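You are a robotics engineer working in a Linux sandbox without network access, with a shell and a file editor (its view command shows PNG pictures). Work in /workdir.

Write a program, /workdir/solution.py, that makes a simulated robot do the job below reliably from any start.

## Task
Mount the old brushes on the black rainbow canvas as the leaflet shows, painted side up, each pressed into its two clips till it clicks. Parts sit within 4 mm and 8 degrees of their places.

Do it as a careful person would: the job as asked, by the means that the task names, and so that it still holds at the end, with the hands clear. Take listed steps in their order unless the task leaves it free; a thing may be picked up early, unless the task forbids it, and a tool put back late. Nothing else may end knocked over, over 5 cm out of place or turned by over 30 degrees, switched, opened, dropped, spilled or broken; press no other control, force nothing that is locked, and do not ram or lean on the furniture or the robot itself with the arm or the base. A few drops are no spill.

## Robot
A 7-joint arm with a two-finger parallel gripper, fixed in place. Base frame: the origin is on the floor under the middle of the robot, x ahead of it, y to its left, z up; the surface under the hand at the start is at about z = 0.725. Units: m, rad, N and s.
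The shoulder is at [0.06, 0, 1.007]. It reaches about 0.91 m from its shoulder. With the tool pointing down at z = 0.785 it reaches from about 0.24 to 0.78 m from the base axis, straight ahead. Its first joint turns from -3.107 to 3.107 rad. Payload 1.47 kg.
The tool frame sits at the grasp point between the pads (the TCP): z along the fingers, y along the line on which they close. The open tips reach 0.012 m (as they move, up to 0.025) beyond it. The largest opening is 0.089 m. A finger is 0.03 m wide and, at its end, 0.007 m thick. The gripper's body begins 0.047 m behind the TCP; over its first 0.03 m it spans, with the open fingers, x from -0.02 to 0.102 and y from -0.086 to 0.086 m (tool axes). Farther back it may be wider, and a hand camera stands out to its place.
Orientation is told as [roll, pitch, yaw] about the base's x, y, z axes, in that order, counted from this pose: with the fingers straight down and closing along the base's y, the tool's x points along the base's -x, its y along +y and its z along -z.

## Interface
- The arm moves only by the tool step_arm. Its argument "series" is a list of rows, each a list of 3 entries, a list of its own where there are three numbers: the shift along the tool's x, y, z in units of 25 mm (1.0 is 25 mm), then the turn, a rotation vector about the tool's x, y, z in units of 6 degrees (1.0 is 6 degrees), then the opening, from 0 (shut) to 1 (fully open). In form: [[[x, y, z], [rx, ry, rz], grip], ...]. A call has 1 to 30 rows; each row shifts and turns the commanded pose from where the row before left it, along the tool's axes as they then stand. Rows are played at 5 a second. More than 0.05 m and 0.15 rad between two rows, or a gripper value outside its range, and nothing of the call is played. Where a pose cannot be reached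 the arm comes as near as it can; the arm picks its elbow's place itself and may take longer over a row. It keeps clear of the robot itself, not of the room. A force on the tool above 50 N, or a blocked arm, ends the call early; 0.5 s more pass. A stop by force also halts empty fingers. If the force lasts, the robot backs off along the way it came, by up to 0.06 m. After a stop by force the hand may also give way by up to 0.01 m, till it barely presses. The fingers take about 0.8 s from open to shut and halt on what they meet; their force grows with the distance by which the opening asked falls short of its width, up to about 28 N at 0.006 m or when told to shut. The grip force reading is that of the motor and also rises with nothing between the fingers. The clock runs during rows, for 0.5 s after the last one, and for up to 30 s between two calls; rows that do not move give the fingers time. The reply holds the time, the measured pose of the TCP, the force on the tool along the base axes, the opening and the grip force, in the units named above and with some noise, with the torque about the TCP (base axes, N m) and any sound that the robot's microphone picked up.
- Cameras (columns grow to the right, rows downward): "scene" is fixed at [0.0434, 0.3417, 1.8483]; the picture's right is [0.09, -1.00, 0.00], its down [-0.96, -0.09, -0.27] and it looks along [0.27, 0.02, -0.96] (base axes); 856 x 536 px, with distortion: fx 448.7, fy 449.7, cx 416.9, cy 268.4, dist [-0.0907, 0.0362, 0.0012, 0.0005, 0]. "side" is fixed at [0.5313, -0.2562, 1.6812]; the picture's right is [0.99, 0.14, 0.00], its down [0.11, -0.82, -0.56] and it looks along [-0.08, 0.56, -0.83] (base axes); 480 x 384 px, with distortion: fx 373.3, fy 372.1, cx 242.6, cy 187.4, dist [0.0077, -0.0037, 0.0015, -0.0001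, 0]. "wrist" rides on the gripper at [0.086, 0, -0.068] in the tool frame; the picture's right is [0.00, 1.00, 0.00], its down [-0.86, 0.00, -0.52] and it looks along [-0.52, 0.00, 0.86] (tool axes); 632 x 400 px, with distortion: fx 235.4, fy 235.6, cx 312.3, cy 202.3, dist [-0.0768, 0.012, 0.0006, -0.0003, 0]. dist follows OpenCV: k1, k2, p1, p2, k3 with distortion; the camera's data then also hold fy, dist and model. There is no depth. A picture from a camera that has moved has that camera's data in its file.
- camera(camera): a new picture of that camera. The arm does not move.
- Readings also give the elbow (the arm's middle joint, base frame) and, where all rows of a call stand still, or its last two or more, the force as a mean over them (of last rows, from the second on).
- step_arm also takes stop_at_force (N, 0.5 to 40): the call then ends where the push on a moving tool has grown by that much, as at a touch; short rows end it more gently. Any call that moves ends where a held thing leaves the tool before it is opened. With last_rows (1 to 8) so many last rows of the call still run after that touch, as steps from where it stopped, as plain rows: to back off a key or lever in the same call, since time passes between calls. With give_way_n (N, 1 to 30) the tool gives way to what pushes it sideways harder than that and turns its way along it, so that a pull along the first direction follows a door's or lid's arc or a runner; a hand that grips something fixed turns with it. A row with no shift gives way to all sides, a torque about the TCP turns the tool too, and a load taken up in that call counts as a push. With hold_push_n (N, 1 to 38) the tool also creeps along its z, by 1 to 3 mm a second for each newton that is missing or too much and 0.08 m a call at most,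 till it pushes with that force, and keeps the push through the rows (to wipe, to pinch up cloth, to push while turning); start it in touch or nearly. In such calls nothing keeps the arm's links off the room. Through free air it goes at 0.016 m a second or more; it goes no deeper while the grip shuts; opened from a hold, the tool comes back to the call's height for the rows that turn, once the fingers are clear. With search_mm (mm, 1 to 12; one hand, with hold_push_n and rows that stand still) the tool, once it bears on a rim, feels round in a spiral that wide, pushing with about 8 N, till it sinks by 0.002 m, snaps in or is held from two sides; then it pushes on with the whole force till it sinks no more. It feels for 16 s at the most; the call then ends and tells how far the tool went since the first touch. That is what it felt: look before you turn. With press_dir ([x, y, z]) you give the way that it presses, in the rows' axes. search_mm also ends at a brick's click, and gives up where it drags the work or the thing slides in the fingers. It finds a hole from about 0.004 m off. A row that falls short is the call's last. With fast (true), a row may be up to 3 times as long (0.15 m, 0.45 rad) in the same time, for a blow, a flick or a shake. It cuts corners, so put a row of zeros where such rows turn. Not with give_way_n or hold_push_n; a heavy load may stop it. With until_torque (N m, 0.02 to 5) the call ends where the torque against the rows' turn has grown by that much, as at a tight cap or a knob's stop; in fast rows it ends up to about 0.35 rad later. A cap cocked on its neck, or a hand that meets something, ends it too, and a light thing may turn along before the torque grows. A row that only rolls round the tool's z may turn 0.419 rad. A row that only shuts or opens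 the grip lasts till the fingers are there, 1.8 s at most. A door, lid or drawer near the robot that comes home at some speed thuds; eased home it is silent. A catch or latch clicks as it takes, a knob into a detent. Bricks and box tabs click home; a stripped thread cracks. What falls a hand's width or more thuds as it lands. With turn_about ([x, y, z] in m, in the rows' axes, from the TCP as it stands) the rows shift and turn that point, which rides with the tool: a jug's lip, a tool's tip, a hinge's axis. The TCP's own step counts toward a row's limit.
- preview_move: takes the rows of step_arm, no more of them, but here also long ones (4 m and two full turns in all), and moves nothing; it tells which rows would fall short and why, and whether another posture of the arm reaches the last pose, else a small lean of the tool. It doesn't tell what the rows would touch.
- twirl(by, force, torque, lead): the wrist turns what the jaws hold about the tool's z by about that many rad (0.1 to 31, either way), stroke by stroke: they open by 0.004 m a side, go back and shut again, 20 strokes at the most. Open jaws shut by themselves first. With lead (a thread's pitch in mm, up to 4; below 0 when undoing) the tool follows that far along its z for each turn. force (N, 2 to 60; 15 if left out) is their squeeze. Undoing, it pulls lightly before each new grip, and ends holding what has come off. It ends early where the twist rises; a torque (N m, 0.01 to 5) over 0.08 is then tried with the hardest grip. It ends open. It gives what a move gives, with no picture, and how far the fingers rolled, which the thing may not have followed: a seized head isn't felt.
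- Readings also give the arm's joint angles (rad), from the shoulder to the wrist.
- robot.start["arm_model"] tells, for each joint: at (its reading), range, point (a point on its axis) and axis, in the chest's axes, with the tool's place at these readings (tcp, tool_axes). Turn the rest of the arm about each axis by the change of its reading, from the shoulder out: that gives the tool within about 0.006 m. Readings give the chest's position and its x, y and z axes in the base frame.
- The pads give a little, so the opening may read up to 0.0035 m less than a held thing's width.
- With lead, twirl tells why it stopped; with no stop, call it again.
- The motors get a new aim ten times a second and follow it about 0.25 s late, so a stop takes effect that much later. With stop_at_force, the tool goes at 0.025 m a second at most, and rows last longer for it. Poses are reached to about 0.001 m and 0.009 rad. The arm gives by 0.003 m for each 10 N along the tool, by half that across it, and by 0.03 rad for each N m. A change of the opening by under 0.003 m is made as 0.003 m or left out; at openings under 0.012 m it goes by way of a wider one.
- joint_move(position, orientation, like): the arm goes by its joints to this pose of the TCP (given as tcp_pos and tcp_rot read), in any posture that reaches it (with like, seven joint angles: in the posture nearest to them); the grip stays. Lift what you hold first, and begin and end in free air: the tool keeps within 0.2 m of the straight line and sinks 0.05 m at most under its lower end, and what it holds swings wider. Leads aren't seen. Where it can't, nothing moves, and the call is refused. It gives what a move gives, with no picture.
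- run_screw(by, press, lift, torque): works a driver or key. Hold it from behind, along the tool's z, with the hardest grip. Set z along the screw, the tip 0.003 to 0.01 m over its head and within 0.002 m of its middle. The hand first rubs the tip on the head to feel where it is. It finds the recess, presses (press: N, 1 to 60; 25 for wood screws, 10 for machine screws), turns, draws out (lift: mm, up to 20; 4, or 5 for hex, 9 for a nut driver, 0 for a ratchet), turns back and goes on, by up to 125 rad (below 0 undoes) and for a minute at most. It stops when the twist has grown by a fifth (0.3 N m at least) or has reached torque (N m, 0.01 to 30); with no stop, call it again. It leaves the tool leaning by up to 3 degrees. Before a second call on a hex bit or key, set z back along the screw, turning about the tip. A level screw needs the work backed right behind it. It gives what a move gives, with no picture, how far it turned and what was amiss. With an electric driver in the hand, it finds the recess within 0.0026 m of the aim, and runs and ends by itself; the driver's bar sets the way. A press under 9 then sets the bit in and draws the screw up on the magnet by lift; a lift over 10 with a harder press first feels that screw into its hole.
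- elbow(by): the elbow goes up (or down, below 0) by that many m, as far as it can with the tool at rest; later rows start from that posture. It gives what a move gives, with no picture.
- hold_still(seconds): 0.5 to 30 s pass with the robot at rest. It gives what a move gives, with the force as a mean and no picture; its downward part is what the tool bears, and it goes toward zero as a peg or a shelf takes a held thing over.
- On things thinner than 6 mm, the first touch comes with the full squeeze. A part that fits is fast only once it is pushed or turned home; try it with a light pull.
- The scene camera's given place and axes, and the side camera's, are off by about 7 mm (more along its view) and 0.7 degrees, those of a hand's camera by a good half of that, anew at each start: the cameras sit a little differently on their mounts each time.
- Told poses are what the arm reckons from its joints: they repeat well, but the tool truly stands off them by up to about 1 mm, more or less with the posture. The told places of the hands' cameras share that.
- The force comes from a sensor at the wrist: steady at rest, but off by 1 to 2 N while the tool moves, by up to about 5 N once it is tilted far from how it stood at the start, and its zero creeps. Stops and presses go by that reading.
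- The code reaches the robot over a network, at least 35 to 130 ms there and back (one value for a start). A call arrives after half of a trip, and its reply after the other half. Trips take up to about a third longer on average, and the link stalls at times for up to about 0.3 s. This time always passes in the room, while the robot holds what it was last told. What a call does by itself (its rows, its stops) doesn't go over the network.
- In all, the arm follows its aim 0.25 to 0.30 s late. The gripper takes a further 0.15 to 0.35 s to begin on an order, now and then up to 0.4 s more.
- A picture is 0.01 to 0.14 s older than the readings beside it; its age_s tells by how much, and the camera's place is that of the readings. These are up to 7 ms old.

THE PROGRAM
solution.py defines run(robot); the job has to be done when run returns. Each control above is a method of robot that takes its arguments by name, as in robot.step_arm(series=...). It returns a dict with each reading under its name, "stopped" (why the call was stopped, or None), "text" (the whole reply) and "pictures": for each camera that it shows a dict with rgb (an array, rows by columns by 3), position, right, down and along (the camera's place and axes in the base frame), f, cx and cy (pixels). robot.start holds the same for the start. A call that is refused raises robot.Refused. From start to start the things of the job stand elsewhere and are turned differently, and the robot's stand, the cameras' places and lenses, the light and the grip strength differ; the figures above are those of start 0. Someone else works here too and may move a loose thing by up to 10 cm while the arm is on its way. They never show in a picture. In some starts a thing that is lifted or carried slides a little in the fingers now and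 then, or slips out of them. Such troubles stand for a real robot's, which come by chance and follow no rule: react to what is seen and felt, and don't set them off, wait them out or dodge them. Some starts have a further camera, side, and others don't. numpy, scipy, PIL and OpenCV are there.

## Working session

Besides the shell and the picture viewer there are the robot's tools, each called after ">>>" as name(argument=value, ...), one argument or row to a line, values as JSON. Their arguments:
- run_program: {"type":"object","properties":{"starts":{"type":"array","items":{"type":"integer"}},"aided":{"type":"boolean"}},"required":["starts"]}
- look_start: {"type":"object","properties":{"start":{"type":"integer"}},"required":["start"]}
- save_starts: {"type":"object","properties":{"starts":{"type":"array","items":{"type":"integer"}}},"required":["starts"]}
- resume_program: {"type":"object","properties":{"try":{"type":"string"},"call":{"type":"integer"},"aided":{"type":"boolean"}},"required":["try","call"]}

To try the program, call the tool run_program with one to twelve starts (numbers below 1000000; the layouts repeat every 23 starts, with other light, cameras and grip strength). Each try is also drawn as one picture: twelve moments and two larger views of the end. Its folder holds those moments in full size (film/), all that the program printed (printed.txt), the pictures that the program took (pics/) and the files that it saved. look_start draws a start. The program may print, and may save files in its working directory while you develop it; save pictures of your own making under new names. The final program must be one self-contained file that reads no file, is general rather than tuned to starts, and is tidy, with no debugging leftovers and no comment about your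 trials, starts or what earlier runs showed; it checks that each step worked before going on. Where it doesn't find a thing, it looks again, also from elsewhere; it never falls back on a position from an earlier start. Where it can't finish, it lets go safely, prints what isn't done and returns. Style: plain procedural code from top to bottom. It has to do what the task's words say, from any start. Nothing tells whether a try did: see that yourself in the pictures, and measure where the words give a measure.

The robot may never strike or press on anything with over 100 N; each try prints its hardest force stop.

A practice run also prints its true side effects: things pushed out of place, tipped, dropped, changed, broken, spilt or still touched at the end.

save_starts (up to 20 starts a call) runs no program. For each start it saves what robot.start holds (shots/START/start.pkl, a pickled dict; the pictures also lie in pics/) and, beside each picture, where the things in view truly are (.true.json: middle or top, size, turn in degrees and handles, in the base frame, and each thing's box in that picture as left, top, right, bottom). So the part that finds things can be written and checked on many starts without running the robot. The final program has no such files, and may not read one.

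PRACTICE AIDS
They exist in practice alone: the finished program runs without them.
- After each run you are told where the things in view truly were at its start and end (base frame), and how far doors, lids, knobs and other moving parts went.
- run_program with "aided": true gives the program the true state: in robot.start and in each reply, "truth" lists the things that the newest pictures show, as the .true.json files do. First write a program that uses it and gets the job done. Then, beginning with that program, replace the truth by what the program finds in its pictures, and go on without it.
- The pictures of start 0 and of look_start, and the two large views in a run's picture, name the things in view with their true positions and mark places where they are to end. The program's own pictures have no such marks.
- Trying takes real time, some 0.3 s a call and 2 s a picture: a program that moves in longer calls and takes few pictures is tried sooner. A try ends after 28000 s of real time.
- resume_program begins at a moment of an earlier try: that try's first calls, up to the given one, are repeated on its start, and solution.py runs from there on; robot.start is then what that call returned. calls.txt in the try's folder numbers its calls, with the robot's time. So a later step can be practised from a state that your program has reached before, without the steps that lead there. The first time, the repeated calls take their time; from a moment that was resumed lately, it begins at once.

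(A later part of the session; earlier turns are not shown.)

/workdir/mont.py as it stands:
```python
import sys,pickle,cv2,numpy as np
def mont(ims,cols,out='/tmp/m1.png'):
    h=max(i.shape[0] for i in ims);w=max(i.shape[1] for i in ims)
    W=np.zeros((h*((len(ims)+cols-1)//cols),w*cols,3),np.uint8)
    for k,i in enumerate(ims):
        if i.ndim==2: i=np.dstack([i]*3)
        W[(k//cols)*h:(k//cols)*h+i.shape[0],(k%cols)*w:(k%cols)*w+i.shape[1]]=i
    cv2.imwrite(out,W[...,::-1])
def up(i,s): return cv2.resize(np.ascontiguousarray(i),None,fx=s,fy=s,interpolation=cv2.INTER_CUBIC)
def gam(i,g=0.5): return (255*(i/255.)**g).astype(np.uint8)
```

>>> run_program(
  starts=[0,4,9,17,18,1,20],
  aided=true,
)

```text
start 0: the program ran to its end; ended at 166 s after 110 calls; force stops 0; side effects: none; picture: runs/013_start0/film.png
truly, at the start (base frame, m): black rainbow canvas middle [0.394, 0.379, 0.744], turned -42.0 degrees; flat green brush middle [0.113, 0.56, 0.749], turned 51.0 degrees; pointed green brush middle [0.127, 0.689, 0.742], turned 27.0 degrees; flat yellow brush middle [0.086, 0.522, 0.749], turned 51.0 degrees; pointed yellow brush middle [0.599, 0.095, 0.749], turned -155.0 degrees; pointed orange brush middle [0.768, 0.168, 0.749], turned -155.0 degrees; flat orange brush middle [0.23, 0.701, 0.749], turned 51.0 degrees; flat red brush middle [0.166, 0.344, 0.731], turned -135.0 degrees; pointed red brush middle [0.147, 0.591, 0.749], turned 51.0 degrees; flat pink brush middle [0.726, 0.15, 0.749], turned -155.0 degrees; pointed pink brush middle [0.491, 0.024, 0.731], turned 35.0 degrees; pointed purple brush middle [0.772, 0.288, 0.731], turned 31.0 degrees; flat purple brush middle [0.643, 0.109, 0.749], turned -155.0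 degrees; pointed blue brush middle [0.259, 0.737, 0.749], turned 51.0 degrees; flat blue brush middle [0.559, 0.072, 0.749], turned -155.0 degrees; brush rest middle [0.171, 0.631, 0.735], turned -39.0 degrees
truly, at the end (base frame, m): black rainbow canvas middle [0.395, 0.378, 0.744], turned -42.0 degrees; flat green brush middle [0.113, 0.56, 0.749], turned 51.0 degrees; pointed green brush middle [0.127, 0.689, 0.742], turned 27.0 degrees; flat yellow brush middle [0.086, 0.522, 0.749], turned 51.0 degrees; pointed yellow brush middle [0.599, 0.095, 0.749], turned -155.0 degrees; pointed orange brush middle [0.768, 0.168, 0.749], turned -155.0 degrees; flat orange brush middle [0.23, 0.701, 0.749], turned 51.0 degrees; flat red brush middle [0.166, 0.344, 0.731], turned -135.0 degrees; pointed red brush middle [0.147, 0.591, 0.749], turned 51.0 degrees; flat pink brush middle [0.726, 0.15, 0.749], turned -155.0 degrees; pointed pink brush middle [0.437, 0.325, 0.757], turned -42.0 degrees; pointed purple brush middle [0.468, 0.318, 0.757], turned -42.0 degrees; flat purple brush middle [0.643, 0.109, 0.749], turned -155.0 degrees; pointed blue brush middle [0.259, 0.737, 0.749], turned 51.0 degrees; flat blue brush middle [0.559, 0.072, 0.749], turned -155.0 degrees

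start 4: the program ran to its end; ended at 363 s after 170 calls; force stops 0; side effects: none; picture: runs/013_start4/film.png
truly, at the start (base frame, m): black rainbow canvas middle [0.431, 0.256, 0.744], turned -47.0 degrees; flat green brush middle [0.138, 0.458, 0.749], turned 45.0 degrees; pointed green brush middle [0.206, 0.52, 0.749], turned 45.0 degrees; flat yellow brush middle [0.062, 0.451, 0.745], turned 44.0 degrees; pointed yellow brush middle [0.639, -0.011, 0.749], turned -139.0 degrees; pointed orange brush middle [0.782, 0.106, 0.749], turned -139.0 degrees; flat orange brush middle [0.269, 0.587, 0.749], turned 45.0 degrees; flat red brush middle [0.238, 0.553, 0.749], turned 45.0 degrees; pointed red brush middle [0.175, 0.486, 0.749], turned 45.0 degrees; flat pink brush middle [0.856, 0.144, 0.731], turned -150.0 degrees; pointed pink brush middle [0.535, -0.09, 0.731], turned 33.0 degrees; pointed purple brush middle [0.718, 0.039, 0.749], turned -139.0 degrees; flat purple brush middle [0.678, 0.015, 0.749], turned -139.0 degrees; pointed blue brush middle [0.328, 0.709, 0.731], turned -65.0 degrees; flat blue brush middle [0.64, -0.082, 0.746], turned 44.0 degrees; brush picture leaflet middle [0.599, 0.463, 0.858], turned -44.0 degrees
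truly, at the end (base frame, m): black rainbow canvas middle [0.433, 0.257, 0.744], turned -47.0 degrees; flat green brush middle [0.138, 0.458, 0.749], turned 45.0 degrees; pointed green brush middle [0.206, 0.52, 0.749], turned 45.0 degrees; flat yellow brush middle [0.062, 0.451, 0.745], turned 44.0 degrees; pointed yellow brush middle [0.639, -0.011, 0.749], turned -139.0 degrees; pointed orange brush middle [0.782, 0.106, 0.749], turned -139.0 degrees; flat orange brush middle [0.269, 0.587, 0.749], turned 45.0 degrees; flat red brush middle [0.238, 0.553, 0.749], turned 45.0 degrees; pointed red brush middle [0.175, 0.486, 0.749], turned 45.0 degrees; flat pink brush middle [0.897, 0.094, 0.731], turned -163.0 degrees; pointed pink brush middle [0.535, -0.09, 0.731], turned 33.0 degrees; pointed purple brush middle [0.718, 0.039, 0.749], turned -139.0 degrees; flat purple brush middle [0.678, 0.015, 0.749], turned -139.0 degrees; pointed blue brush middle [0.328, 0.709, 0.731], turned -65.0 degrees; flat blue brush middle [0.545, 0.122, 0.757], turned -47.0 degrees; brush picture leaflet middle [0.599, 0.463, 0.858], turned -44.0 degrees

start 9: the program ran to its end; ended at 134 s after 83 calls; force stops 0; side effects: none; picture: runs/013_start9/film.png
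truly, at the start (base frame, m): black rainbow canvas middle [0.435, -0.115, 0.744], turned -90.0 degrees; flat green brush middle [0.339, 0.253, 0.749], turned -2.0 degrees; pointed green brush middle [0.431, 0.245, 0.749], turned -2.0 degrees; flat yellow brush middle [0.264, 0.266, 0.731], turned 177.0 degrees; pointed yellow brush middle [0.45, -0.445, 0.75], turned 175.0 degrees; pointed orange brush middle [0.674, -0.527, 0.731], turned 157.0 degrees; flat orange brush middle [0.523, 0.246, 0.749], turned -2.0 degrees; flat red brush middle [0.654, 0.239, 0.731], turned -22.0 degrees; pointed red brush middle [0.474, 0.288, 0.747], turned 0.0 degrees; flat pink brush middle [0.587, -0.488, 0.749], turned 171.0 degrees; pointed pink brush middle [0.36, -0.447, 0.749], turned 171.0 degrees; pointed purple brush middle [0.54, -0.491, 0.749], turned 171.0 degrees; flat purple brush middle [0.495, -0.476, 0.749], turned 171.0 degrees; pointed blue brush middle [0.569, 0.245, 0.749], turned -2.0 degrees; flat blue brush middle [0.405, -0.459, 0.749], turned 171.0 degrees; brush rest middle [0.494, -0.482, 0.735], turned -99.0 degrees
truly, at the end (base frame, m): black rainbow canvas middle [0.435, -0.115, 0.744], turned -90.0 degrees; flat green brush middle [0.339, 0.253, 0.749], turned -2.0 degrees; pointed green brush middle [0.431, 0.245, 0.749], turned -2.0 degrees; flat yellow brush middle [0.43, 0.007, 0.757], turned -90.0 degrees; pointed yellow brush middle [0.45, -0.445, 0.75], turned 175.0 degrees; pointed orange brush middle [0.425, -0.047, 0.757], turned -90.0 degrees; flat orange brush middle [0.523, 0.246, 0.749], turned -2.0 degrees; flat red brush middle [0.654, 0.239, 0.731], turned -22.0 degrees; pointed red brush middle [0.474, 0.288, 0.747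], turned 0.0 degrees; flat pink brush middle [0.587, -0.488, 0.749], turned 171.0 degrees; pointed pink brush middle [0.36, -0.447, 0.749], turned 171.0 degrees; pointed purple brush middle [0.54, -0.491, 0.749], turned 171.0 degrees; flat purple brush middle [0.495, -0.476, 0.749], turned 171.0 degrees; pointed blue brush middle [0.569, 0.245, 0.749], turned -2.0 degrees; flat blue brush middle [0.405, -0.459, 0.749], turned 171.0 degrees; brush picture leaflet middle [0.712, -0.156, 0.858], turned -88.0 degrees

start 17: the program ran to its end; ended at 327 s after 160 calls; force stops 0; side effects: none; picture: runs/013_start17/film.png
truly, at the start (base frame, m): black rainbow canvas middle [0.455, 0.038, 0.744], turned -90.0 degrees; flat green brush middle [0.412, 0.355, 0.749], turned 7.0 degrees; pointed green brush middle [0.504, 0.362, 0.749], turned 7.0 degrees; flat yellow brush middle [0.464, 0.38, 0.749], turned 2.0 degrees; pointed yellow brush middle [0.264, -0.183, 0.731], turned -180.0 degrees; pointed orange brush middle [0.689, -0.389, 0.731], turned -81.0 degrees; flat orange brush middle [0.653, 0.465, 0.731], turned 62.0 degrees; flat red brush middle [0.529, 0.441, 0.742], turned 7.0 degrees; pointed red brush middle [0.265, 0.215, 0.731], turned 175.0 degrees; flat pink brush middle [0.71, -0.281, 0.731], turned -112.0 degrees; pointed pink brush middle [0.344, -0.283, 0.749], turned 172.0 degrees; pointed purple brush middle [0.524, -0.323, 0.749], turned 172.0 degrees; flat purple brush middle [0.48, -0.309, 0.749], turned 172.0 degrees; pointed blue brush middle [0.733, 0.355, 0.735], turned 86.0 degrees; flat blue brush middle [0.389, -0.294, 0.749], turned 172.0 degrees; brush picture leaflet middle [0.71, 0.057, 0.858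], turned -91.0 degrees
truly, at the end (base frame, m): black rainbow canvas middle [0.454, 0.038, 0.744], turned -90.0 degrees; flat green brush middle [0.412, 0.355, 0.749], turned 7.0 degrees; pointed green brush middle [0.504, 0.362, 0.749], turned 7.0 degrees; flat yellow brush middle [0.464, 0.38, 0.749], turned 2.0 degrees; pointed yellow brush middle [0.438, 0.132, 0.757], turned -90.0 degrees; pointed orange brush middle [0.689, -0.389, 0.731], turned -81.0 degrees; flat orange brush middle [0.653, 0.465, 0.731], turned 62.0 degrees; flat red brush middle [0.453, 0.051, 0.757], turned -90.0 degrees; pointed red brush middle [0.265, 0.215, 0.731], turned 175.0 degrees; flat pink brush middle [0.71, -0.281, 0.731], turned -112.0 degrees; pointed pink brush middle [0.344, -0.283, 0.749], turned 172.0 degrees; pointed purple brush middle [0.524, -0.323, 0.749], turned 172.0 degrees; flat purple brush middle [0.48, -0.309, 0.749], turned 172.0 degrees; pointed blue brush middle [0.733, 0.355, 0.735], turned 86.0 degrees; flat blue brush middle [0.389, -0.294, 0.749], turned 172.0 degrees; brush picture leaflet middle [0.71, 0.057, 0.858], turned -91.0 degrees

start 18: the program ran to its end; ended at 147 s after 86 calls; force stops 0; side effects: none; picture: runs/013_start18/film.png
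truly, at the start (base frame, m): black rainbow canvas middle [0.443, 0.133, 0.744], turned -87.0 degrees; flat green brush middle [0.399, 0.518, 0.743], turned 11.0 degrees; pointed green brush middle [0.459, 0.465, 0.749], turned 8.0 degrees; flat yellow brush middle [0.305, 0.489, 0.747], turned 15.0 degrees; pointed yellow brush middle [0.255, -0.028, 0.731], turned 175.0 degrees; pointed orange brush middle [0.67, -0.193, 0.735], turned 77.0 degrees; flat orange brush middle [0.55, 0.48, 0.749], turned 8.0 degrees; flat red brush middle [0.505, 0.472, 0.749], turned 8.0 degrees; pointed red brush middle [0.252, 0.263, 0.731], turned 8.0 degrees; flat pink brush middle [0.648, -0.283, 0.739], turned -122.0 degrees; pointed pink brush middle [0.322, -0.196, 0.749], turned 177.0 degrees; pointed purple brush middle [0.504, -0.22, 0.749], turned 177.0 degrees; flat purple brush middle [0.418, -0.214, 0.749], turned 0.0 degrees; pointed blue brush middle [0.674, 0.53, 0.731], turned 73.0 degrees; flat blue brush middle [0.367, -0.203, 0.749], turned 177.0 degrees; brush rest middle [0.459, -0.216, 0.735], turned -93.0 degrees
truly, at the end (base frame, m): black rainbow canvas middle [0.443, 0.132, 0.744], turned -87.0 degrees; flat green brush middle [0.399, 0.518, 0.743], turned 11.0 degrees; pointed green brush middle [0.459, 0.465, 0.749], turned 8.0 degrees; flat yellow brush middle [0.305, 0.489, 0.747], turned 15.0 degrees; pointed yellow brush middle [0.255, -0.028, 0.731], turned 175.0 degrees; pointed orange brush middle [0.67, -0.193, 0.735], turned 77.0 degrees; flat orange brush middle [0.55, 0.48, 0.749], turned 8.0 degrees; flat red brush middle [0.505, 0.472, 0.749], turned 8.0 degrees; pointed red brush middle [0.252, 0.263, 0.731], turned 8.0 degrees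; flat pink brush middle [0.434, 0.092, 0.757], turned -87.0 degrees; pointed pink brush middle [0.322, -0.196, 0.749], turned 177.0 degrees; pointed purple brush middle [0.504, -0.22, 0.749], turned 177.0 degrees; flat purple brush middle [0.418, -0.214, 0.749], turned 0.0 degrees; pointed blue brush middle [0.449, -0.016, 0.757], turned -87.0 degrees; flat blue brush middle [0.367, -0.203, 0.749], turned 177.0 degrees; brush picture leaflet middle [0.701, 0.092, 0.858], turned -90.0 degrees

start 1: the program ran to its end; ended at 122 s after 79 calls; force stops 0; side effects: none; picture: runs/013_start1/film.png
truly, at the start (base frame, m): black rainbow canvas middle [0.439, -0.074, 0.744], turned -91.0 degrees; flat green brush middle [0.255, 0.123, 0.731], turned -4.0 degrees; pointed green brush middle [0.446, 0.278, 0.749], turned 3.0 degrees; flat yellow brush middle [0.308, 0.272, 0.749], turned 3.0 degrees; pointed yellow brush middle [0.401, -0.431, 0.749], turned -173.0 degrees; pointed orange brush middle [0.657, -0.441, 0.74], turned -130.0 degrees; flat orange brush middle [0.538, 0.287, 0.749], turned 3.0 degrees; flat red brush middle [0.597, 0.312, 0.749], turned 18.0 degrees; pointed red brush middle [0.4, 0.274, 0.749], turned 3.0 degrees; flat pink brush middle [0.538, -0.418, 0.749], turned -173.0 degrees; pointed pink brush middle [0.309, -0.442, 0.749], turned -173.0 degrees; pointed purple brush middle [0.276, -0.41, 0.731], turned -175.0 degrees; flat purple brush middle [0.447, -0.432, 0.749], turned -173.0 degrees; pointed blue brush middle [0.67, 0.262, 0.731], turned 173.0 degrees; flat blue brush middle [0.355, -0.441, 0.749], turned -173.0 degrees; brush rest middle [0.448, -0.438, 0.735], turned -83.0 degrees
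truly, at the end (base frame, m): black rainbow canvas middle [0.441, -0.074, 0.744], turned -90.0 degrees; flat green brush middle [0.255, 0.123, 0.731], turned -4.0 degrees; pointed green brush middle [0.446, 0.278, 0.749], turned 3.0 degrees; flat yellow brush middle [0.308, 0.272, 0.749], turned 3.0 degrees; pointed yellow brush middle [0.401, -0.431, 0.749], turned -173.0 degrees; pointed orange brush middle [0.657, -0.441, 0.74], turned -130.0 degrees; flat orange brush middle [0.538, 0.287, 0.749], turned 3.0 degrees; flat red brush middle [0.44, -0.06, 0.757], turned -90.0 degrees; pointed red brush middle [0.4, 0.274, 0.749], turned 3.0 degrees; flat pink brush middle [0.538, -0.418, 0.749], turned -173.0 degrees; pointed pink brush middle [0.309, -0.442, 0.749], turned -174.0 degrees; pointed purple brush middle [0.445, -0.168, 0.757], turned -90.0 degrees; flat purple brush middle [0.447, -0.432, 0.749], turned -173.0 degrees; pointed blue brush middle [0.67, 0.262, 0.731], turned 173.0 degrees; flat blue brush middle [0.355, -0.441, 0.749], turned -173.0 degrees; brush picture leaflet middle [0.693, -0.093, 0.858], turned -90.0 degrees

start 20: the program ran to its end; ended at 150 s after 90 calls; force stops 0; side effects: none; picture: runs/013_start20/film.png
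truly, at the start (base frame, m): black rainbow canvas middle [0.45, -0.112, 0.744], turned -90.0 degrees; flat green brush middle [0.331, 0.27, 0.749], turned -3.0 degrees; pointed green brush middle [0.429, 0.341, 0.742], turned 3.0 degrees; flat yellow brush middle [0.285, 0.269, 0.749], turned -3.0 degrees; pointed yellow brush middle [0.451, -0.46, 0.749], turned -178.0 degrees; pointed orange brush middle [0.635, -0.46, 0.749], turned -178.0 degrees; flat orange brush middle [0.515, 0.258, 0.749], turned -3.0 degrees; flat red brush middle [0.469, 0.258, 0.749], turned -3.0 degrees; pointed red brush middle [0.638, 0.274, 0.731], turned -36.0 degrees; flat pink brush middle [0.587, -0.45, 0.75], turned -169.0 degrees; pointed pink brush middle [0.314, -0.518, 0.731], turned 8.0 degrees; pointed purple brush middle [0.543, -0.471, 0.749], turned -178.0 degrees; flat purple brush middle [0.497, -0.465, 0.749], turned -178.0 degrees; pointed blue brush middle [0.561, 0.256, 0.749], turned -3.0 degrees; flat blue brush middle [0.405, -0.466, 0.749], turned -178.0 degrees; brush rest middle [0.423, 0.265, 0.735], turned -93.0 degrees
truly, at the end (base frame, m): black rainbow canvas middle [0.45, -0.114, 0.744], turned -90.0 degrees; flat green brush middle [0.331, 0.27, 0.749], turned -3.0 degrees; pointed green brush middle [0.429, 0.341, 0.742], turned 3.0 degrees; flat yellow brush middle [0.285, 0.269, 0.749], turned -3.0 degrees; pointed yellow brush middle [0.451, -0.46, 0.749], turned -178.0 degrees; pointed orange brush middle [0.635, -0.46, 0.749], turned -178.0 degrees; flat orange brush middle [0.515, 0.258, 0.749], turned -3.0 degrees; flat red brush middle [0.469, 0.258, 0.749], turned -3.0 degrees; pointed red brush middle [0.638, 0.274, 0.731],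 turned -36.0 degrees; flat pink brush middle [0.587, -0.45, 0.75], turned -169.0 degrees; pointed pink brush middle [0.44, -0.181, 0.757], turned -90.0 degrees; pointed purple brush middle [0.543, -0.471, 0.749], turned -178.0 degrees; flat purple brush middle [0.497, -0.465, 0.749], turned -178.0 degrees; pointed blue brush middle [0.561, 0.256, 0.749], turned -3.0 degrees; flat blue brush middle [0.405, -0.466, 0.749], turned -178.0 degrees; brush picture leaflet middle [0.714, -0.094, 0.858], turned -89.0 degrees
```

```bash
cd /workdir; grep -v "  press" runs/013_start4/dbg.txt | sed -e 's/: the force on the tool changed.*\] \[/ [/' -e 's/\(\.[0-9]\{3\}\)[0-9]*/\1/g' | cut -c1-200
```

```text
[3 9]   > joint_move None [] [0.73, -0.333, 0.017, 2.054, 0.003, 1.421, 0.005]
[3 9] begin [ 0.73  -0.333  0.017  2.054  0.003  1.421  0.005]
[19 32] canvas [ 0.432  0.256 -0.831] 0.905 [ 4.925  4.153 -8.989  1.469 -1.954 -6.343]
[19 32] leaflet [-0.03   0.167 -0.743] 0.913 cast [0.028 0.026] [0.069 0.178]
[19 32] loose 0:0.84/-0.10 0:0.83/0.13 0:0.33/0.06 0:0.32/0.05 1:0.59/0.10 1:0.56/-0.06 2:0.75/0.13 2:0.72/-0.11 3:0.88/0.17 3:0.87/-0.09 4:0.73/0.06 4:0.60/-0.03 5:0.90/0.24 5:0.88/-0.27 6:0.94/0.25 
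[19 32] layout 4
[21 51] side 0.838 0.099 0.062 err [ 0.1 -1.2 -0.4] z0.730 p-0.0 t0
[23 53] hover 0.800 err [-0.2 -0.6  0. ] z0.731 p0.0 t0
[23 53] grip (offset=(0.091), aside=0, opening=0.017, blocked=(0.0), cost=(39.817), pitch=(0.209), roll=(0.314))
[25 58]   > step_arm stopped in row 9 [0.166, 1.325, 0.11, 0.667, -0.279, 0.803, 1.422]
[25 58] down True short 0.054 low -0.630 err [ 0.382  0.004 -0.055] [-0.1  0.3 -0.7] [ 0.166  1.325  0.11   0.667 -0.279  0.803  1.422]
[27 60] shut 0.008 [-1.9  0.4  4.7] [ 1.158 -2.294 -3.426]
[28 60]   truth in hand shut [ 0.501 -1.062  1.302] 6
[29 61]   > step_arm stopped in row 3: the held thing left the tool; the commanded pose is  ['stopped in row 3: the held thing left the tool; the commanded pose is now the measured one'] [0.157, 1.14,
[31 65] track [ 0.126  0.29  -0.52 ] 0.987
[43 84] leaflet [-0.03   0.167 -0.743] 0.920 cast [0.028 0.024] [0.07  0.182]
[43 84] loose 0:0.83/0.14 0:0.82/-0.10 0:0.34/0.00 0:0.32/0.05 1:0.59/0.10 1:0.56/-0.05 2:0.74/0.11 2:0.73/-0.11 3:0.87/0.18 3:0.86/-0.09 3:0.35/0.05 4:0.77/0.06 4:0.59/-0.03 5:0.90/0.24 5:0.88/-0.24 
[45 103]   > joint_move None [] [0.581, -0.335, 0.016, 2.14, 0.009, 1.339, -0.012]
[47 107] side 0.827 0.098 0.060 err [ 0.3 -0.4 -0.4] z0.730 p0.2 t0
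[49 110] hover 0.811 err [-0.1 -0.5  0. ] z0.731 p0.0 t0
[49 110] grip (offset=(0.083), aside=0, opening=0.017, blocked=(0.0), cost=(57.614), pitch=(0.209), roll=(0.349))
[51 114] down False short 0.472 low -0.212 err [ 1.412  0.018 -0.472] [ 0.   0.5 -1. ] [ 0.295  1.307 -0.255  0.737  0.176  0.719  1.265]
[53 116] shut 0.0 [-0.1  0.5 -1.1] [ 0.356 -0.174  1.007]
[57 123] MOVED flat pink brush [0.858, 0.144, 0.731] [0.898, 0.095, 0.731] -151.0 -155.0 ('survey', 8)
[57 123] track [-0.491 -0.493 -0.009] 0.991
[69 142] leaflet [-0.031  0.169 -0.743] 0.922 cast [0.029 0.025] [0.069 0.18 ]
[69 142] loose 0:0.83/-0.11 0:0.83/0.13 1:0.59/0.10 1:0.56/-0.05 2:0.75/0.13 2:0.71/-0.10 3:0.88/0.19 3:0.86/-0.10 4:0.73/0.07 4:0.57/-0.25 5:0.88/0.23 5:0.86/-0.24 6:0.93/0.28 6:0.83/-0.08
[71 156] side 0.842 0.119 0.065 err [ 0.4 -1.1 -0.8] z0.730 p-0.1 t36
[73 159] hover 0.761 err [-0.1 -1.   0. ] z0.731 p0.0 t36
[73 159] grip (offset=(0.134), aside=0.002, opening=0.017, blocked=(0.168), cost=(108.395), pitch=(0.104), roll=(0.453))
[75 163] down False short 0.443 low -0.527 err [-0.496 -0.554 -0.443] [-0.4 -0.2  0.7] [ 0.058  1.34   0.26   0.709 -0.319  0.653  1.429]
[77 166] shut 0.0 [-0.6  0.7  2.5] [-0.77  -1.243 -0.581]
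[81 172] track [0.068 0.434 0.407] 0.965
[93 194] leaflet [-0.03   0.167 -0.743] 0.920 cast [0.028 0.024] [0.07  0.181]
[93 194] loose 0:0.83/-0.09 0:0.83/0.11 0:0.31/0.03 1:0.61/0.11 1:0.58/-0.10 2:0.73/-0.11 2:0.73/0.12 3:0.88/0.18 3:0.85/-0.08 4:0.80/0.13 4:0.60/-0.03 5:0.88/0.25 5:0.86/-0.25 6:0.96/0.31 6:0.93/-0.1
[95 208] side 0.890 0.111 0.129 err [ 0.3 -0.3 -1.7] z0.729 p-0.0 t0
[97 212] track [ 0.319 -0.092 -0.137] 0.982
[109 232] leaflet [-0.031  0.169 -0.743] 0.928 cast [0.029 0.024] [0.07 0.18]
[109 232] loose 0:0.84/-0.13 0:0.84/0.15 1:0.60/0.11 1:0.57/-0.08 2:0.79/-0.12 2:0.71/0.07 3:0.89/0.20 3:0.86/-0.11 4:0.80/0.15 4:0.59/-0.04 5:0.91/0.26 5:0.88/-0.25 6:0.95/0.24 6:0.84/-0.08
[111 248] side 0.866 0.105 0.154 err [-0.1  0.2 -1.7] z0.729 p-0.0 t0
[113 252] track [ 0.269  0.345 -0.035] 0.987
[125 273] leaflet [-0.03   0.167 -0.743] 0.917 cast [0.028 0.024] [0.07 0.18]
[125 273] loose 0:0.82/0.13 0:0.81/-0.10 1:0.58/0.10 1:0.57/-0.05 2:0.74/-0.12 2:0.74/0.11 3:0.85/0.18 3:0.85/-0.09 3:0.34/0.04 4:0.81/0.13 4:0.59/-0.03 5:0.91/0.24 5:0.89/-0.27 6:0.96/0.29 6:0.83/-0.
[127 286] side 0.875 0.108 0.134 err [ 0.5 -0.5 -1.5] z0.729 p0.0 t0
[129 290] track [-0.193 -0.211 -0.056] 0.991
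[141 311] leaflet [-0.03   0.167 -0.743] 0.917 cast [0.028 0.024] [0.07 0.18]
[141 311] loose 0:0.81/-0.09 0:0.81/0.10 0:0.31/0.04 1:0.60/0.12 1:0.59/-0.10 2:0.74/0.14 2:0.71/-0.10 3:0.86/0.17 3:0.84/-0.08 4:0.80/0.13 4:0.61/-0.04 5:0.89/0.26 5:0.88/-0.25 6:0.96/0.31 6:0.93/-0.
[141 311] LANE 8 False
[143 328] side 0.923 0.244 0.305 err [  1.1 -10.5 -17.5] z0.728 p0.3 t13
[145 330] hover 0.852 err [-1.3 -0.1 -0.6] z0.745 p12.6 t13
[145 330] grip (offset=(0.076), aside=0, opening=0.021, blocked=(0.286), cost=(13.025), pitch=(0.0), roll=(0.0))
[147 334] down False short -0.565 low 15.163 err [-0.081 -0.121  0.565] [ 0.5 -0.8  0.9] [-0.37   0.759  0.248  1.539 -0.049  1.031 -2.475]
[148 336] shut 0.011 [ 0.6 -0.4  0.3] [0.408 0.079 0.674]
[149 336]   truth in hand shut [ 1.436  1.2   -0.32 ] 13
[152 341]   truth in hand carry [ 2.456 -0.408 -0.163] 8
[152 341] track [ 0.902 -0.702 -0.141] 0.953
[152 341]   likeness 0.945 672
[154 344]   > step_arm stopped in row 7 [0.206, 0.415, 0.051, 2.082, -0.037, 0.642, -0.456]
[154 344] laid True [ 0.316 -0.658 -2.574] [-0.5  0.1  0.1] 0.011 [ 0.206  0.415  0.051  2.082 -0.037  0.642 -0.456]
[158 348]   truth in lane [-0.383 -0.858  1.   ] 0.0 1
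[160 351]   truth in lane [-0.383 -0.858  1.   ] 0.0 1
[160 351] track [0.924 0.113 8.377] 0.835
[160 351] inspect 0.0 0.0 0.943
[166 358]   > step_arm None ['heard: snap'] [0.178, 0.384, 0.072, 2.11, -0.044, 0.642, -0.466]
[167 359] pressed True False 13.7
[167 359] LANE 13 True
[169 362] track [-0.727  0.641 -1.021] 0.969
[170 363] cpu 96.297 pictures 67
```

```bash
cd /workdir && grep -v "  press" runs/013_start17/dbg.txt | sed -e 's/: the force on the tool changed.*\] \[/ [/' -e 's/\(\.[0-9]\{3\}\)[0-9]*/\1/g' | cut -c1-200
```

```text
[3 9]   > joint_move None [] [0.365, -0.333, 0.009, 2.054, 0.002, 1.421, -0.325]
[3 9] begin [ 0.365 -0.333  0.009  2.054  0.002  1.421 -0.325]
[19 34] canvas [ 0.453  0.039 -1.574] 0.922 [-4.629  2.15  -4.247  1.478  4.937 -2.595]
[19 34] leaflet [-0.02   0.16  -0.743] 0.884 cast [0.044 0.036] [0.068 0.167]
[19 34] loose 0:0.83/-0.09 0:0.81/0.15 1:0.64/0.11 1:0.36/-0.04 1:0.29/-0.10 2:0.88/0.17 2:0.86/-0.06 3:0.89/0.17 3:0.88/-0.05 3:0.40/-0.02 4:0.71/0.07 4:0.68/-0.21 5:0.88/0.24 5:0.85/-0.22 6:0.95/0.2
[19 34] layout 17
[21 50] side 0.789 -0.119 -0.040 err [-0.9  2.1  5.3] z0.736 p2.2 t0
[23 52] hover 0.696 err [-0.9 -0.6  0. ] z0.731 p0.0 t0
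[23 52] grip (offset=(0.080), aside=0, opening=0.021, blocked=(0.018), cost=(0.0), pitch=(0.0), roll=(0.0))
[25 57] down False short -0.3 low 1.17 err [ 0.32  -0.434  0.3  ] [ 0.2 -0.1  0.2] [-0.747 -0.075 -0.009  2.923 -0.009  0.291  0.82 ]
[26 58] shut 0.012 [0.2 0.2 0.5] [ 0.219 -0.335  0.4  ]
[27 58]   truth in hand shut [0.863 0.708 0.002] 0
[30 63]   truth in hand carry [ 1.012  0.248 -0.585] 8
[30 63] track [ 0.358 -0.344  0.639] 0.961
[30 63]   likeness 0.692 724
[30 63]   slid [-0.1  0.  20. ] 0.964
[32 67] laid False [ 0.336  0.331 -0.411] [ 0.1 -0.1 -0.2] 0.012 [-0.056  0.187  0.372  2.454 -0.124  0.532  0.421]
[36 71]   truth in lane [ 0.5  -0.45  1.  ] 0.0 1
[38 73]   truth in lane [ 0.5  -0.45  1.  ] 0.0 1
[38 73] track [-0.397  0.042 -1.043] 0.924
[38 73] inspect 0.0 0.0 0.964
[43 79]   > step_arm None ['heard: snap'] [-0.112, 0.148, 0.429, 2.478, -0.124, 0.529, 0.424]
[44 80] pressed True False 14.7
[44 80] LANE 3 True
[46 84] side 0.911 0.148 0.165 err [0.4 5.8 8.4] z0.750 p-2.8 t9
[48 86] hover 0.826 err [1.2 1.3 0.5] z0.742 p-8.6 t9
[48 86] grip (offset=(0.084), aside=0, opening=0.021, blocked=(0.063), cost=(2.0), pitch=(0.0), roll=(0.0))
[50 90] down False short 0.538 low 9.889 err [ 0.174 -0.104 -0.538] [0.  0.1 0.4] [ 0.511  1.016  0.494  1.176 -0.576  1.178 -0.613]
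[51 92] shut 0.012 [0.1 0.1 0.3] [ 0.228 -0.302 -0.344]
[52 92]   truth in hand shut [-0.998  0.618  0.608] 9
[55 97]   truth in hand carry [-0.098  0.737  3.019] 10
[55 97] track [0.358 0.124 1.161] 0.965
[55 97]   likeness 0.926 742
[57 100]   > step_arm stopped in row 8 [-0.129, 0.148, 0.251, 2.482, -0.08, 0.513, 0.192]
[57 100] laid True [ 0.795 -0.24  -4.452] [ 0.4 -0.6  1.3] 0.012 [-0.129  0.148  0.251  2.482 -0.08   0.513  0.192]
[61 104]   truth in lane [ 0.5  -0.45  1.  ] 0.0 1
[63 106]   truth in lane [ 0.5  -0.45  1.  ] 0.0 1
[63 106] track [-0.768  0.06  -0.564] 0.921
[63 106] inspect 7.5 0.0 0.983
[68 112]   > step_arm None ['heard: snap'] [-0.159, 0.108, 0.284, 2.522, -0.063, 0.51, 0.18]
[69 113] pressed True False 14.1
[69 113] LANE 6 True
[71 115] track [-0.229  0.227  0.203] 0.981
[83 134] leaflet [-0.018  0.16  -0.743] 0.875 cast [0.043 0.035] [0.067 0.165]
[83 134] loose 0:0.85/-0.09 0:0.82/0.11 1:0.65/0.11 1:0.29/-0.05 2:0.87/-0.06 2:0.86/0.08 3:0.88/-0.06 4:0.72/0.08 4:0.67/-0.05 5:0.89/0.24 5:0.85/-0.23 6:0.95/0.24 6:0.84/-0.08
[85 149] track [0.157 0.02  0.079] 0.972
[97 168] leaflet [-0.018  0.16  -0.743] 0.878 cast [0.045 0.035] [0.066 0.166]
[97 168] loose 0:0.85/-0.09 0:0.82/0.11 1:0.65/0.11 1:0.29/-0.04 2:0.88/0.15 2:0.86/-0.05 3:0.88/-0.06 4:0.72/0.08 4:0.70/-0.06 5:0.89/0.24 5:0.86/-0.23 5:0.34/0.15 6:0.95/0.25 6:0.81/-0.06 6:0.28/0.1
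[99 185]   > joint_move None [] [0.094, -0.337, -0.002, 2.142, 0.003, 1.335, 0.0]
[101 187] track [-0.119  0.038 -0.212] 0.976
[113 206] leaflet [-0.018  0.16  -0.743] 0.885 cast [0.046 0.036] [0.065 0.166]
[113 206] loose 0:0.83/-0.12 0:0.81/0.15 1:0.63/0.09 2:0.88/-0.14 2:0.87/0.40 3:0.90/-0.04 4:0.69/0.06 4:0.68/-0.06 5:0.89/0.23 5:0.85/-0.22 6:0.93/0.32 6:0.89/-0.07
[115 220] track [-0.082 -0.085 -0.044] 0.976
[127 240] leaflet [-0.018  0.16  -0.743] 0.889 cast [0.045 0.036] [0.065 0.164]
[127 240] loose 0:0.84/-0.12 0:0.82/0.13 1:0.64/0.12 1:0.31/-0.10 2:0.87/0.07 2:0.85/-0.08 3:0.85/-0.09 4:0.73/0.08 4:0.73/-0.06 5:0.90/0.27 5:0.86/-0.20 6:0.96/0.29 6:0.87/-0.06 6:0.35/0.16
[129 254] track [0.103 0.209 0.025] 0.976
[141 273] leaflet [-0.018  0.16  -0.743] 0.880 cast [0.046 0.035] [0.066 0.165]
[141 273] loose 0:0.85/-0.09 0:0.82/0.11 1:0.64/0.11 1:0.31/-0.07 2:0.87/0.15 2:0.85/-0.06 3:0.88/-0.07 4:0.72/0.08 4:0.71/-0.07 5:0.90/0.24 5:0.86/-0.23 5:0.34/0.14 6:0.95/0.25 6:0.81/-0.05 6:0.34/0.
[143 290]   > joint_move None [] [0.093, -0.337, 0.003, 2.142, 0.002, 1.335, 0.002]
[145 291] track [-0.022 -0.01   0.26 ] 0.976
[157 310] leaflet [-0.018  0.16  -0.743] 0.884 cast [0.045 0.035] [0.066 0.166]
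[157 310] loose 0:0.82/-0.12 0:0.80/0.14 1:0.65/0.09 1:0.29/-0.05 2:0.89/-0.13 2:0.87/0.40 3:0.90/-0.04 4:0.69/-0.06 4:0.69/0.07 5:0.89/0.23 5:0.85/-0.19 6:0.93/0.33 6:0.87/-0.06 6:0.32/0.02
[157 310] LANE 12 False
[159 325] track [-0.006  0.023 -0.19 ] 0.976
[160 327] cpu 88.628 pictures 63
```

```bash
cd /workdir && grep -m2 "stopped in row" runs/013_start4/dbg.txt | cut -c1-700; sed -n 22,32p runs/013_start4/calls.txt | cut -c1-250; ls runs/013_start4 runs/013_start4/pics | head -30; cat v7.py
```

```text
[25 58]   > step_arm stopped in row 9: the force on the tool changed by as much as was aske ["stopped in row 9: the force on the tool changed by as much as was asked; the commanded pose now lies on the row's line, as far along as the tool got"] [0.166, 1.325, 0.11, 0.667, -0.279, 0.803, 1.422]
[29 61]   > step_arm stopped in row 3: the held thing left the tool; the commanded pose is  ['stopped in row 3: the held thing left the tool; the commanded pose is now the measured one'] [0.157, 1.14, 0.106, 0.909, -0.286, 0.749, 1.45]
22 53.4 s step_arm
23 53.5 s camera
24 55.2 s step_arm
25 57.9 s step_arm
26 58.8 s step_arm
27 60.0 s step_arm
28 60.1 s camera
29 61.3 s step_arm
30 65.2 s step_arm
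31 65.3 s camera
32 68.4 s step_arm
runs/013_start4:
calls.txt
dbg.txt
film
film.png
log.pkl
pics
printed.txt
solution.py

runs/013_start4/pics:
000_scene.json
000_scene.png
000_side.json
000_side.png
000_wrist.json
000_wrist.png
006_wrist.json
006_wrist.png
009_wrist.json
009_wrist.png
011_wrist.json
011_wrist.png
014_wrist.json
014_wrist.png
016_wrist.json
016_wrist.png
019_wrist.json
019_wrist.png
021_wrist.json
import sys,pickle,numpy as np
from mont import *
L=pickle.load(open(sys.argv[1]+'/log.pkl','rb'))
sel=[e for e in L if e['tag'][0] in sys.argv[2].split(',') and (len(sys.argv)<4 or e['tag'][1] in map(int,sys.argv[3].split(',')))]
print(len(L),len(sel),[e['tag'] for e in sel])
mont([e['pic']['rgb'] for e in sel][:9],3)
```

```bash
cd /workdir && for s in 0 9 18 1 20; do echo == $s; grep -v "  press\|track\|likeness\|heard: snap\|leaflet\|loose\|joint_move" runs/013_start$s/dbg.txt | sed -e 's/: the force on the tool changed.*\] \[/ [/' -e 's/\(\.[0-9]\{3\}\)[0-9]*/\1/g' | grep -v "stopped in row\|begin\|canvas\|layout" | uniq -f2 | cut -c1-150; done
```

```text
== 0
[20 52] side 0.756 -0.048 -0.060 err [-0.6  0.2  0.1] z0.731 p0.2 t45
[22 54] hover 0.730 err [-0.3 -1.1  0. ] z0.731 p0.0 t45
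[22 54] grip (offset=(0.071), aside=-0.002, opening=0.017, blocked=(0.086), cost=(11.0), pitch=(0.0), roll=(0.0))
[24 59] down True short -0.3 low 1.139 err [-0.25   0.104  0.3  ] [ 0.  -0.1  0.9] [-0.73   0.398  0.766  2.398 -0.576  0.522 -1.67 ]
[25 60] shut 0.011 [ 0.2  0.3 -0.1] [-0.25   0.104  0.4  ]
[26 60]   truth in hand shut [ 0.071 -0.082  0.005] 45
[29 64]   truth in hand carry [-1.193 -0.849  0.704] 46
[31 68] laid False [ 0.721 -0.103  0.194] [ 0.1  0.1 -0.2] 0.011 [ 0.098  0.541  0.648  2.037 -0.494  0.719  0.227]
[35 72]   truth in lane [ 0.588 -0.307  0.   ] 0.0 45
[37 74] inspect -22.5 0.0 0.967
[51 88] pressed False False 44.5
[53 89]   truth in lane [ 0.588 -0.307  0.   ] 0.0 45
[55 91] inspect -22.5 0.0 0.973
[58 97] regrip 0.0 0.58 0.0 True 0.011 [ 0.474 -0.261 -0.1  ]
[65 108] regrip 0.0 0.0 0.0 True 0.011 [0.299 0.439 1.   ]
[71 116]   truth in lane [-0.824 -0.233  1.   ] 0.0 1
[73 119] inspect 0.0 0.0 0.935
[79 126] pressed True False 12.3
[79 126] LANE 9 True
[81 129] side 0.907 -0.207 -0.252 err [-0.4 -1.3 -1. ] z0.730 p-0.1 t0
[83 132] hover 0.819 err [-0.7 -1.8  0. ] z0.731 p0.0 t0
[83 132] grip (offset=(0.116), aside=0, opening=0.017, blocked=(0.002), cost=(18.44), pitch=(0.0), roll=(-0.209))
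[85 136] down False short 1.687 low 1.252 err [ 0.233  0.876 -1.687] [-0.9  0.   2.8] [ 0.134  1.389  0.723  0.625 -0.745  1.068 -1.564]
[87 138] shut 0.012 [-0.7 -0.1  3.3] [ 0.028  1.046 -0.833]
[88 138]   truth in hand shut [0.04  0.147 0.263] 1
[91 144]   truth in hand carry [ 0.207 -0.054 -0.526] 10
[93 147] laid False [-0.417 -0.3   -0.495] [-1.2  0.6 -0.3] 0.012 [ 0.016  0.515  0.705  2.086 -0.658  0.742  0.332]
[97 151]   truth in lane [-0.103 -0.692  1.   ] 0.0 1
[99 153] inspect 7.5 1.5 0.984
[106 160] pressed True False 16.2
[106 160] LANE 10 True
[110 166] cpu 21.736 pictures 25
== 9
[20 49] side 0.825 -0.014 0.068 err [-1.1 -0.4  2.2] z0.733 p-0.2 t29
[22 51] hover 0.743 err [-0.3 -0.9  0. ] z0.731 p0.0 t29
[22 51] grip (offset=(0.017), aside=0, opening=0.021, blocked=(0.122), cost=(16.8), pitch=(0.0), roll=(0.0))
[24 55] down False short -0.5 low 0.97 err [-0.173  0.272  0.5  ] [ 0.   0.2 -0.2] [-0.164 -0.148  1.044  2.925  0.424  0.318  2.084]
[25 57] shut 0.010 [ 0.   0.3 -0.2] [-0.163  0.472  0.5  ]
[26 57]   truth in hand shut [ 0.325 -0.755 -1.001] 31
[29 62]   truth in hand carry [ 0.759 -0.567 -0.364] 31
[31 66] laid False [ 0.104  0.135 -0.   ] [ 0.4 -0.5  0.3] 0.010 [-0.194  0.267  0.204  2.33  -0.105  0.555  0.091]
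[35 69]   truth in lane [-0.5 -0.2  0. ] 0.0 45
[37 71] inspect 30.0 0.0 0.936
[40 77] regrip 0.56 0.0 0.0 True 0.012 [-0.22   0.307 -0.021]
[46 84]   truth in lane [-0.5 -0.2  1. ] 0.0 1
[48 87] inspect 0.0 -0.5 0.929
[56 96] pressed True False 22.4
[56 96] LANE 2 True
[58 100] side 0.927 -0.107 -0.125 err [-0.3 -1.5 -1.2] z0.729 p0.1 t0
[60 102] hover 0.842 err [-0.6 -1.6  0. ] z0.731 p0.0 t0
[60 102] grip (offset=(0.141), aside=0, opening=0.017, blocked=(0.050), cost=(42.697), pitch=(0.104), roll=(0.279))
[62 107] down False short 0.38 low -0.148 err [ 0.458 -0.647 -0.38 ] [ 0.  -0.2  0. ] [-0.56   1.34  -0.25   0.627  0.241  0.894  1.281]
[64 109] shut 0.012 [-0.7 -0.1  0.3] [ 0.176 -0.297  0.535]
[65 109]   truth in hand shut [1.339 0.628 0.065] 3
[68 116]   truth in hand carry [ 1.172  0.678 -0.268] 5
[70 120] laid False [ 0.265 -0.353 -0.956] [-1.5  0.3  0.7] 0.012 [-0.281 -0.115  0.103  2.831  0.471  0.379 -0.607]
[74 124]   truth in lane [0.5  0.05 1.  ] 0.0 1
[76 126] inspect 0.0 -0.5 0.936
[80 131] pressed True False 4.2
[80 131] LANE 4 True
[83 134] cpu 20.432 pictures 23
== 18
[21 53] side 0.834 0.12 0.176 err [ 0.1 -5.5 10.9] z0.749 p0.0 t23
[23 55] hover 0.809 err [-0.2 -0.5  1.6] z0.740 p-6.5 t23
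[23 55] grip (offset=(0.083), aside=0, opening=0.021, blocked=(0.0), cost=(0.0), pitch=(0.0), roll=(0.0))
[25 60] down False short -0.228 low 8.418 err [ 0.031 -0.038  0.229] [ 0.3 -0.1  0.1] [-0.567  1.033  0.204  1.063 -0.18   1.176  0.145]
[26 61] shut 0.012 [ 0.6 -0.2  0.2] [ 0.17  -0.136 -0.089]
[27 61]   truth in hand shut [-0.486  0.162  1.657] 23
[30 66]   truth in hand carry [0.206 0.4   1.129] 23
[32 70] laid True [-0.062 -0.101 -2.411] [-0.1  0.2 -0.1] 0.012 [-0.49   0.147  0.705  2.539 -0.204  0.494  0.337]
[36 74]   truth in lane [-0.08  -0.832  2.   ] 0.0 22
[38 76] inspect 30.0 0.5 0.922
[41 82] regrip 0.56 0.0 0.0 True 0.012 [-0.277 -0.67   0.591]
[47 90]   truth in lane [-0.027  0.167  1.   ] 0.0 1
[49 92] inspect -7.5 0.5 0.964
[55 100] pressed True False 14.5
[55 100] LANE 8 True
[57 103] side 0.969 -0.138 -0.171 err [ 0.3  0.2 -0.2] z0.730 p-0.0 t0
[59 107] hover 0.852 err [0.3 0.6 0. ] z0.731 p0.0 t0
[59 107] grip (offset=(0.103), aside=0, opening=0.017, blocked=(0.122), cost=(41.769), pitch=(-0.209), roll=(-0.314))
[61 112] down False short 0.698 low 0.171 err [-0.562  0.531 -0.699] [0.4 0.  1.3] [ 0.508  1.429  0.702  0.592 -0.838  0.899 -1.873]
[63 114] shut 0.012 [-0.1 -0.6  2.7] [-0.044  0.532  0.267]
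[64 114]   truth in hand shut [-0.56  -0.759  0.013] 8
[67 122]   truth in hand carry [-0.546  0.282  0.319] 20
[69 126] laid False [ 0.674  0.028 -0.957] [ 1.9 -1.   1.8] 0.012 [-0.592  0.272  0.623  2.325 -0.398  0.848  0.3  ]
[73 130]   truth in lane [-0.441 -1.453  1.   ] 0.0 1
[75 133] inspect 7.5 0.5 0.974
[82 141] pressed True False 21.4
[82 141] LANE 12 True
[86 146] cpu 19.805 pictures 23
== 1
[21 53] side 0.923 0.153 0.209 err [-1.3 -3.6 -6.1] z0.742 p8.9 t14
[23 55] hover 0.851 err [-1.9  0.  -0.4] z0.748 p12.7 t14
[23 55] grip (offset=(0.084), aside=0, opening=0.021, blocked=(0.035), cost=(2.0), pitch=(0.0), roll=(0.0))
[25 59] down False short -0.230 low 17.739 err [-0.045  0.477  0.231] [-0.3  0.5  0.1] [-0.024  0.855  0.625  1.578 -0.325  0.824 -1.265]
[26 60] shut 0.012 [-0.2  0.7  0.1] [-0.192  0.539  0.3  ]
[27 60]   truth in hand shut [ 1.628  0.52  -0.043] 13
[30 65]   truth in hand carry [ 1.151 -0.141 -0.351] 8
[32 68] laid False [ 0.293 -0.425 -0.699] [0.2 0.1 1.6] 0.012 [-0.445  0.126  0.281  2.532 -0.077  0.489 -0.089]
[36 72]   truth in lane [-0.48  -0.694  1.   ] 1.0 1
[38 74] inspect 0.0 -0.5 0.929
[47 83] pressed True False 26.7
[47 83] LANE 6 True
[49 86] side 0.911 -0.213 -0.185 err [-1.4  1.5 -2. ] z0.729 p0.0 t0
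[51 88] hover 0.815 err [-1.   0.2  0. ] z0.731 p0.0 t0
[51 88] grip (offset=(0.159), aside=0, opening=0.021, blocked=(0.0), cost=(14.0), pitch=(0.0), roll=(0.0))
[53 92] down False short -0.5 low 0.917 err [ 0.002 -0.41   0.5  ] [0.1 0.2 0. ] [-0.974  0.253 -0.052  2.463  0.026  0.428  0.436]
[54 94] shut 0.012 [ 0.2 -0.2  0.3] [-0.006 -0.311  0.4  ]
[55 94]   truth in hand shut [ 1.107 -0.502 -0.001] 0
[58 98]   truth in hand carry [1.539 0.428 0.421] 8
[60 102] laid False [ 0.382 -0.26  -0.301] [-0.1  0.   0.2] 0.012 [-0.651  0.059  0.175  2.62  -0.035  0.464 -0.436]
[64 106]   truth in lane [ 0.5  -0.95  1.  ] -1.0 1
[66 108] inspect 0.0 1.5 0.934
[75 117] pressed True False 25.0
[75 117] LANE 10 True
[79 122] cpu 19.288 pictures 21
== 20
[21 51] side 0.764 -0.086 -0.051 err [ 0.3 -1.6 -0.5] z0.730 p0.2 t180
[23 53] hover 0.641 err [ 1.1 -1.5  0. ] z0.731 p0.0 t180
[23 53] grip (offset=(0.079), aside=0, opening=0.021, blocked=(0.0), cost=(0.0), pitch=(0.0), roll=(0.0))
[25 58] down False short -0.4 low 1.07 err [ 0.268 -0.141  0.4  ] [-0.2  0.2  0.3] [-0.682  0.766 -0.518  1.709  0.499  0.805 -0.002]
[26 59] shut 0.011 [0.  0.  0.2] [ 0.169 -0.155  0.7  ]
[27 59]   truth in hand shut [-1.236 -0.369  0.004] 180
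[30 64]   truth in hand carry [-0.6   -1.071 -0.534] 172
[30 64]   slid [ -0.4  -3.  -60. ] 0.565
[32 67] laid True [ 0.424 -0.097 -8.095] [ 0.   0.1 -0.1] 0.011 [-0.202  0.19  -0.23   2.442  0.15   0.469 -0.565]
[36 71]   truth in lane [0.5  0.05 0.  ] 180.0 180
[38 74] inspect 180.0 0.0 0.936
[41 80] regrip 0.56 0.0 0.0 True 0.012 [ 0.399 -0.494 -0.581]
[48 91] regrip 0.56 0.0 0.0 True 0.012 [ 0.3   -0.526 -0.443]
[55 103] regrip 0.56 0.0 0.0 True 0.012 [-0.201  0.087  0.353]
[62 115] regrip 0.56 0.0 0.0 True 0.012 [-0.    -0.262 -0.018]
[68 122]   truth in lane [0.5  1.05 2.  ] 1.0 24
[70 124] inspect 30.0 0.0 0.934
[73 130] regrip 0.56 0.0 0.0 True 0.012 [ 0.075 -0.512  0.374]
[79 137]   truth in lane [0.5  1.05 1.  ] 0.0 1
[81 139] inspect 7.5 0.5 0.948
[87 146] pressed True False 13.6
[87 146] LANE 9 True
[90 150] cpu 18.642 pictures 19
```

```bash
cd /workdir && cat > solution.py <<'E'
import numpy as np
def show(r,tag):
    print(tag,[(t['centre'],t['yaw'],t['tilt']) for t in r.get('truth') or [] if t['name']=='flat pink brush'])
def run(robot):
    s=robot.start; print(s['tcp_pos'],s['ft_force'],s['gripper_width'])
    show(robot.camera(camera='wrist'),'before')
    g=0.017/0.089
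    for k in range(4):
        r=robot.step_arm(series=[[[0,0,0.04],[0,0,0],g],[[0,0,0],[0,0,0],g],[[0,0,0],[0,0,0],g]]); print(r['tcp_pos'],r['ft_force'],r['gripper_width'])
        if r['ft_force'][2]>4: break
    r=robot.step_arm(series=[[[0,0,0],[0,0,0],0]]); print('shut',r['tcp_pos'],r['ft_force'],r['gripper_width'])
    show(robot.camera(camera='wrist'),'shut')
    r=robot.step_arm(series=[[[0,0,-0.8],[0,0,0],0]]*2); print('up',r['tcp_pos'],r['ft_force'],r['gripper_width'],r['stopped'])
    show(robot.camera(camera='wrist'),'up')
E
```

```text
(no output)
```

>>> resume_program(
  try="013_start4",
  call=52,
  aided=true,
)

```text
start 4: the program ran to its end; ended at 123 s after 9 calls; force stops 0; side effects: none; picture: runs/014_start4/film.png
truly, at the start (base frame, m): black rainbow canvas middle [0.431, 0.256, 0.744], turned -47.0 degrees; flat green brush middle [0.138, 0.458, 0.749], turned 45.0 degrees; pointed green brush middle [0.206, 0.52, 0.749], turned 45.0 degrees; flat yellow brush middle [0.062, 0.451, 0.745], turned 44.0 degrees; pointed yellow brush middle [0.639, -0.011, 0.749], turned -139.0 degrees; pointed orange brush middle [0.782, 0.106, 0.749], turned -139.0 degrees; flat orange brush middle [0.269, 0.587, 0.749], turned 45.0 degrees; flat red brush middle [0.238, 0.553, 0.749], turned 45.0 degrees; pointed red brush middle [0.175, 0.486, 0.749], turned 45.0 degrees; flat pink brush middle [0.856, 0.144, 0.731], turned -150.0 degrees; pointed pink brush middle [0.535, -0.09, 0.731], turned 33.0 degrees; pointed purple brush middle [0.718, 0.039, 0.749], turned -139.0 degrees; flat purple brush middle [0.678, 0.015, 0.749], turned -139.0 degrees; pointed blue brush middle [0.328, 0.709, 0.731], turned -65.0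 degrees; flat blue brush middle [0.64, -0.082, 0.746], turned 44.0 degrees; brush picture leaflet middle [0.599, 0.463, 0.858], turned -44.0 degrees
truly, at the end (base frame, m): black rainbow canvas middle [0.431, 0.256, 0.744], turned -47.0 degrees; flat green brush middle [0.138, 0.458, 0.749], turned 45.0 degrees; pointed green brush middle [0.206, 0.52, 0.749], turned 45.0 degrees; flat yellow brush middle [0.062, 0.451, 0.745], turned 44.0 degrees; pointed yellow brush middle [0.639, -0.011, 0.749], turned -139.0 degrees; pointed orange brush middle [0.782, 0.106, 0.749], turned -139.0 degrees; flat orange brush middle [0.269, 0.587, 0.749], turned 45.0 degrees; flat red brush middle [0.238, 0.553, 0.749], turned 45.0 degrees; pointed red brush middle [0.175, 0.486, 0.749], turned 45.0 degrees; flat pink brush middle [0.898, 0.095, 0.731], turned -154.0 degrees; pointed pink brush middle [0.535, -0.09, 0.731], turned 33.0 degrees; pointed purple brush middle [0.718, 0.039, 0.749], turned -139.0 degrees; flat purple brush middle [0.678, 0.015, 0.749], turned -139.0 degrees; pointed blue brush middle [0.328, 0.709, 0.731], turned -65.0 degrees; flat blue brush middle [0.64, -0.082, 0.746], turned 44.0 degrees; brush rest middle [0.682, 0.01, 0.735], turned -49.0 degrees
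[0.8515, 0.1389, 0.7555] [-0.8, 0.7, 0.6] 0.0168
before [([0.901, 0.097, 0.731], -152.0, 1)]
[0.8518, 0.1388, 0.7555] [-1.9, 1.2, 2.0] 0.0168
[0.8521, 0.1387, 0.7553] [-2.4, 0.8, 2.8] 0.0168
[0.853, 0.1386, 0.7555] [-2.9, 0.8, 3.7] 0.0168
[0.853, 0.1386, 0.7555] [-3.1, 0.7, 3.8] 0.0168
shut [0.8526, 0.1378, 0.7514] [-1.7, -0.2, 2.2] 0.0
shut [([0.898, 0.095, 0.731], -154.0, 36)]
up [0.8375, 0.1387, 0.7875] [-0.3, 0.8, -0.7] 0.0 None
up [([0.898, 0.095, 0.731], -154.0, 36)]
```

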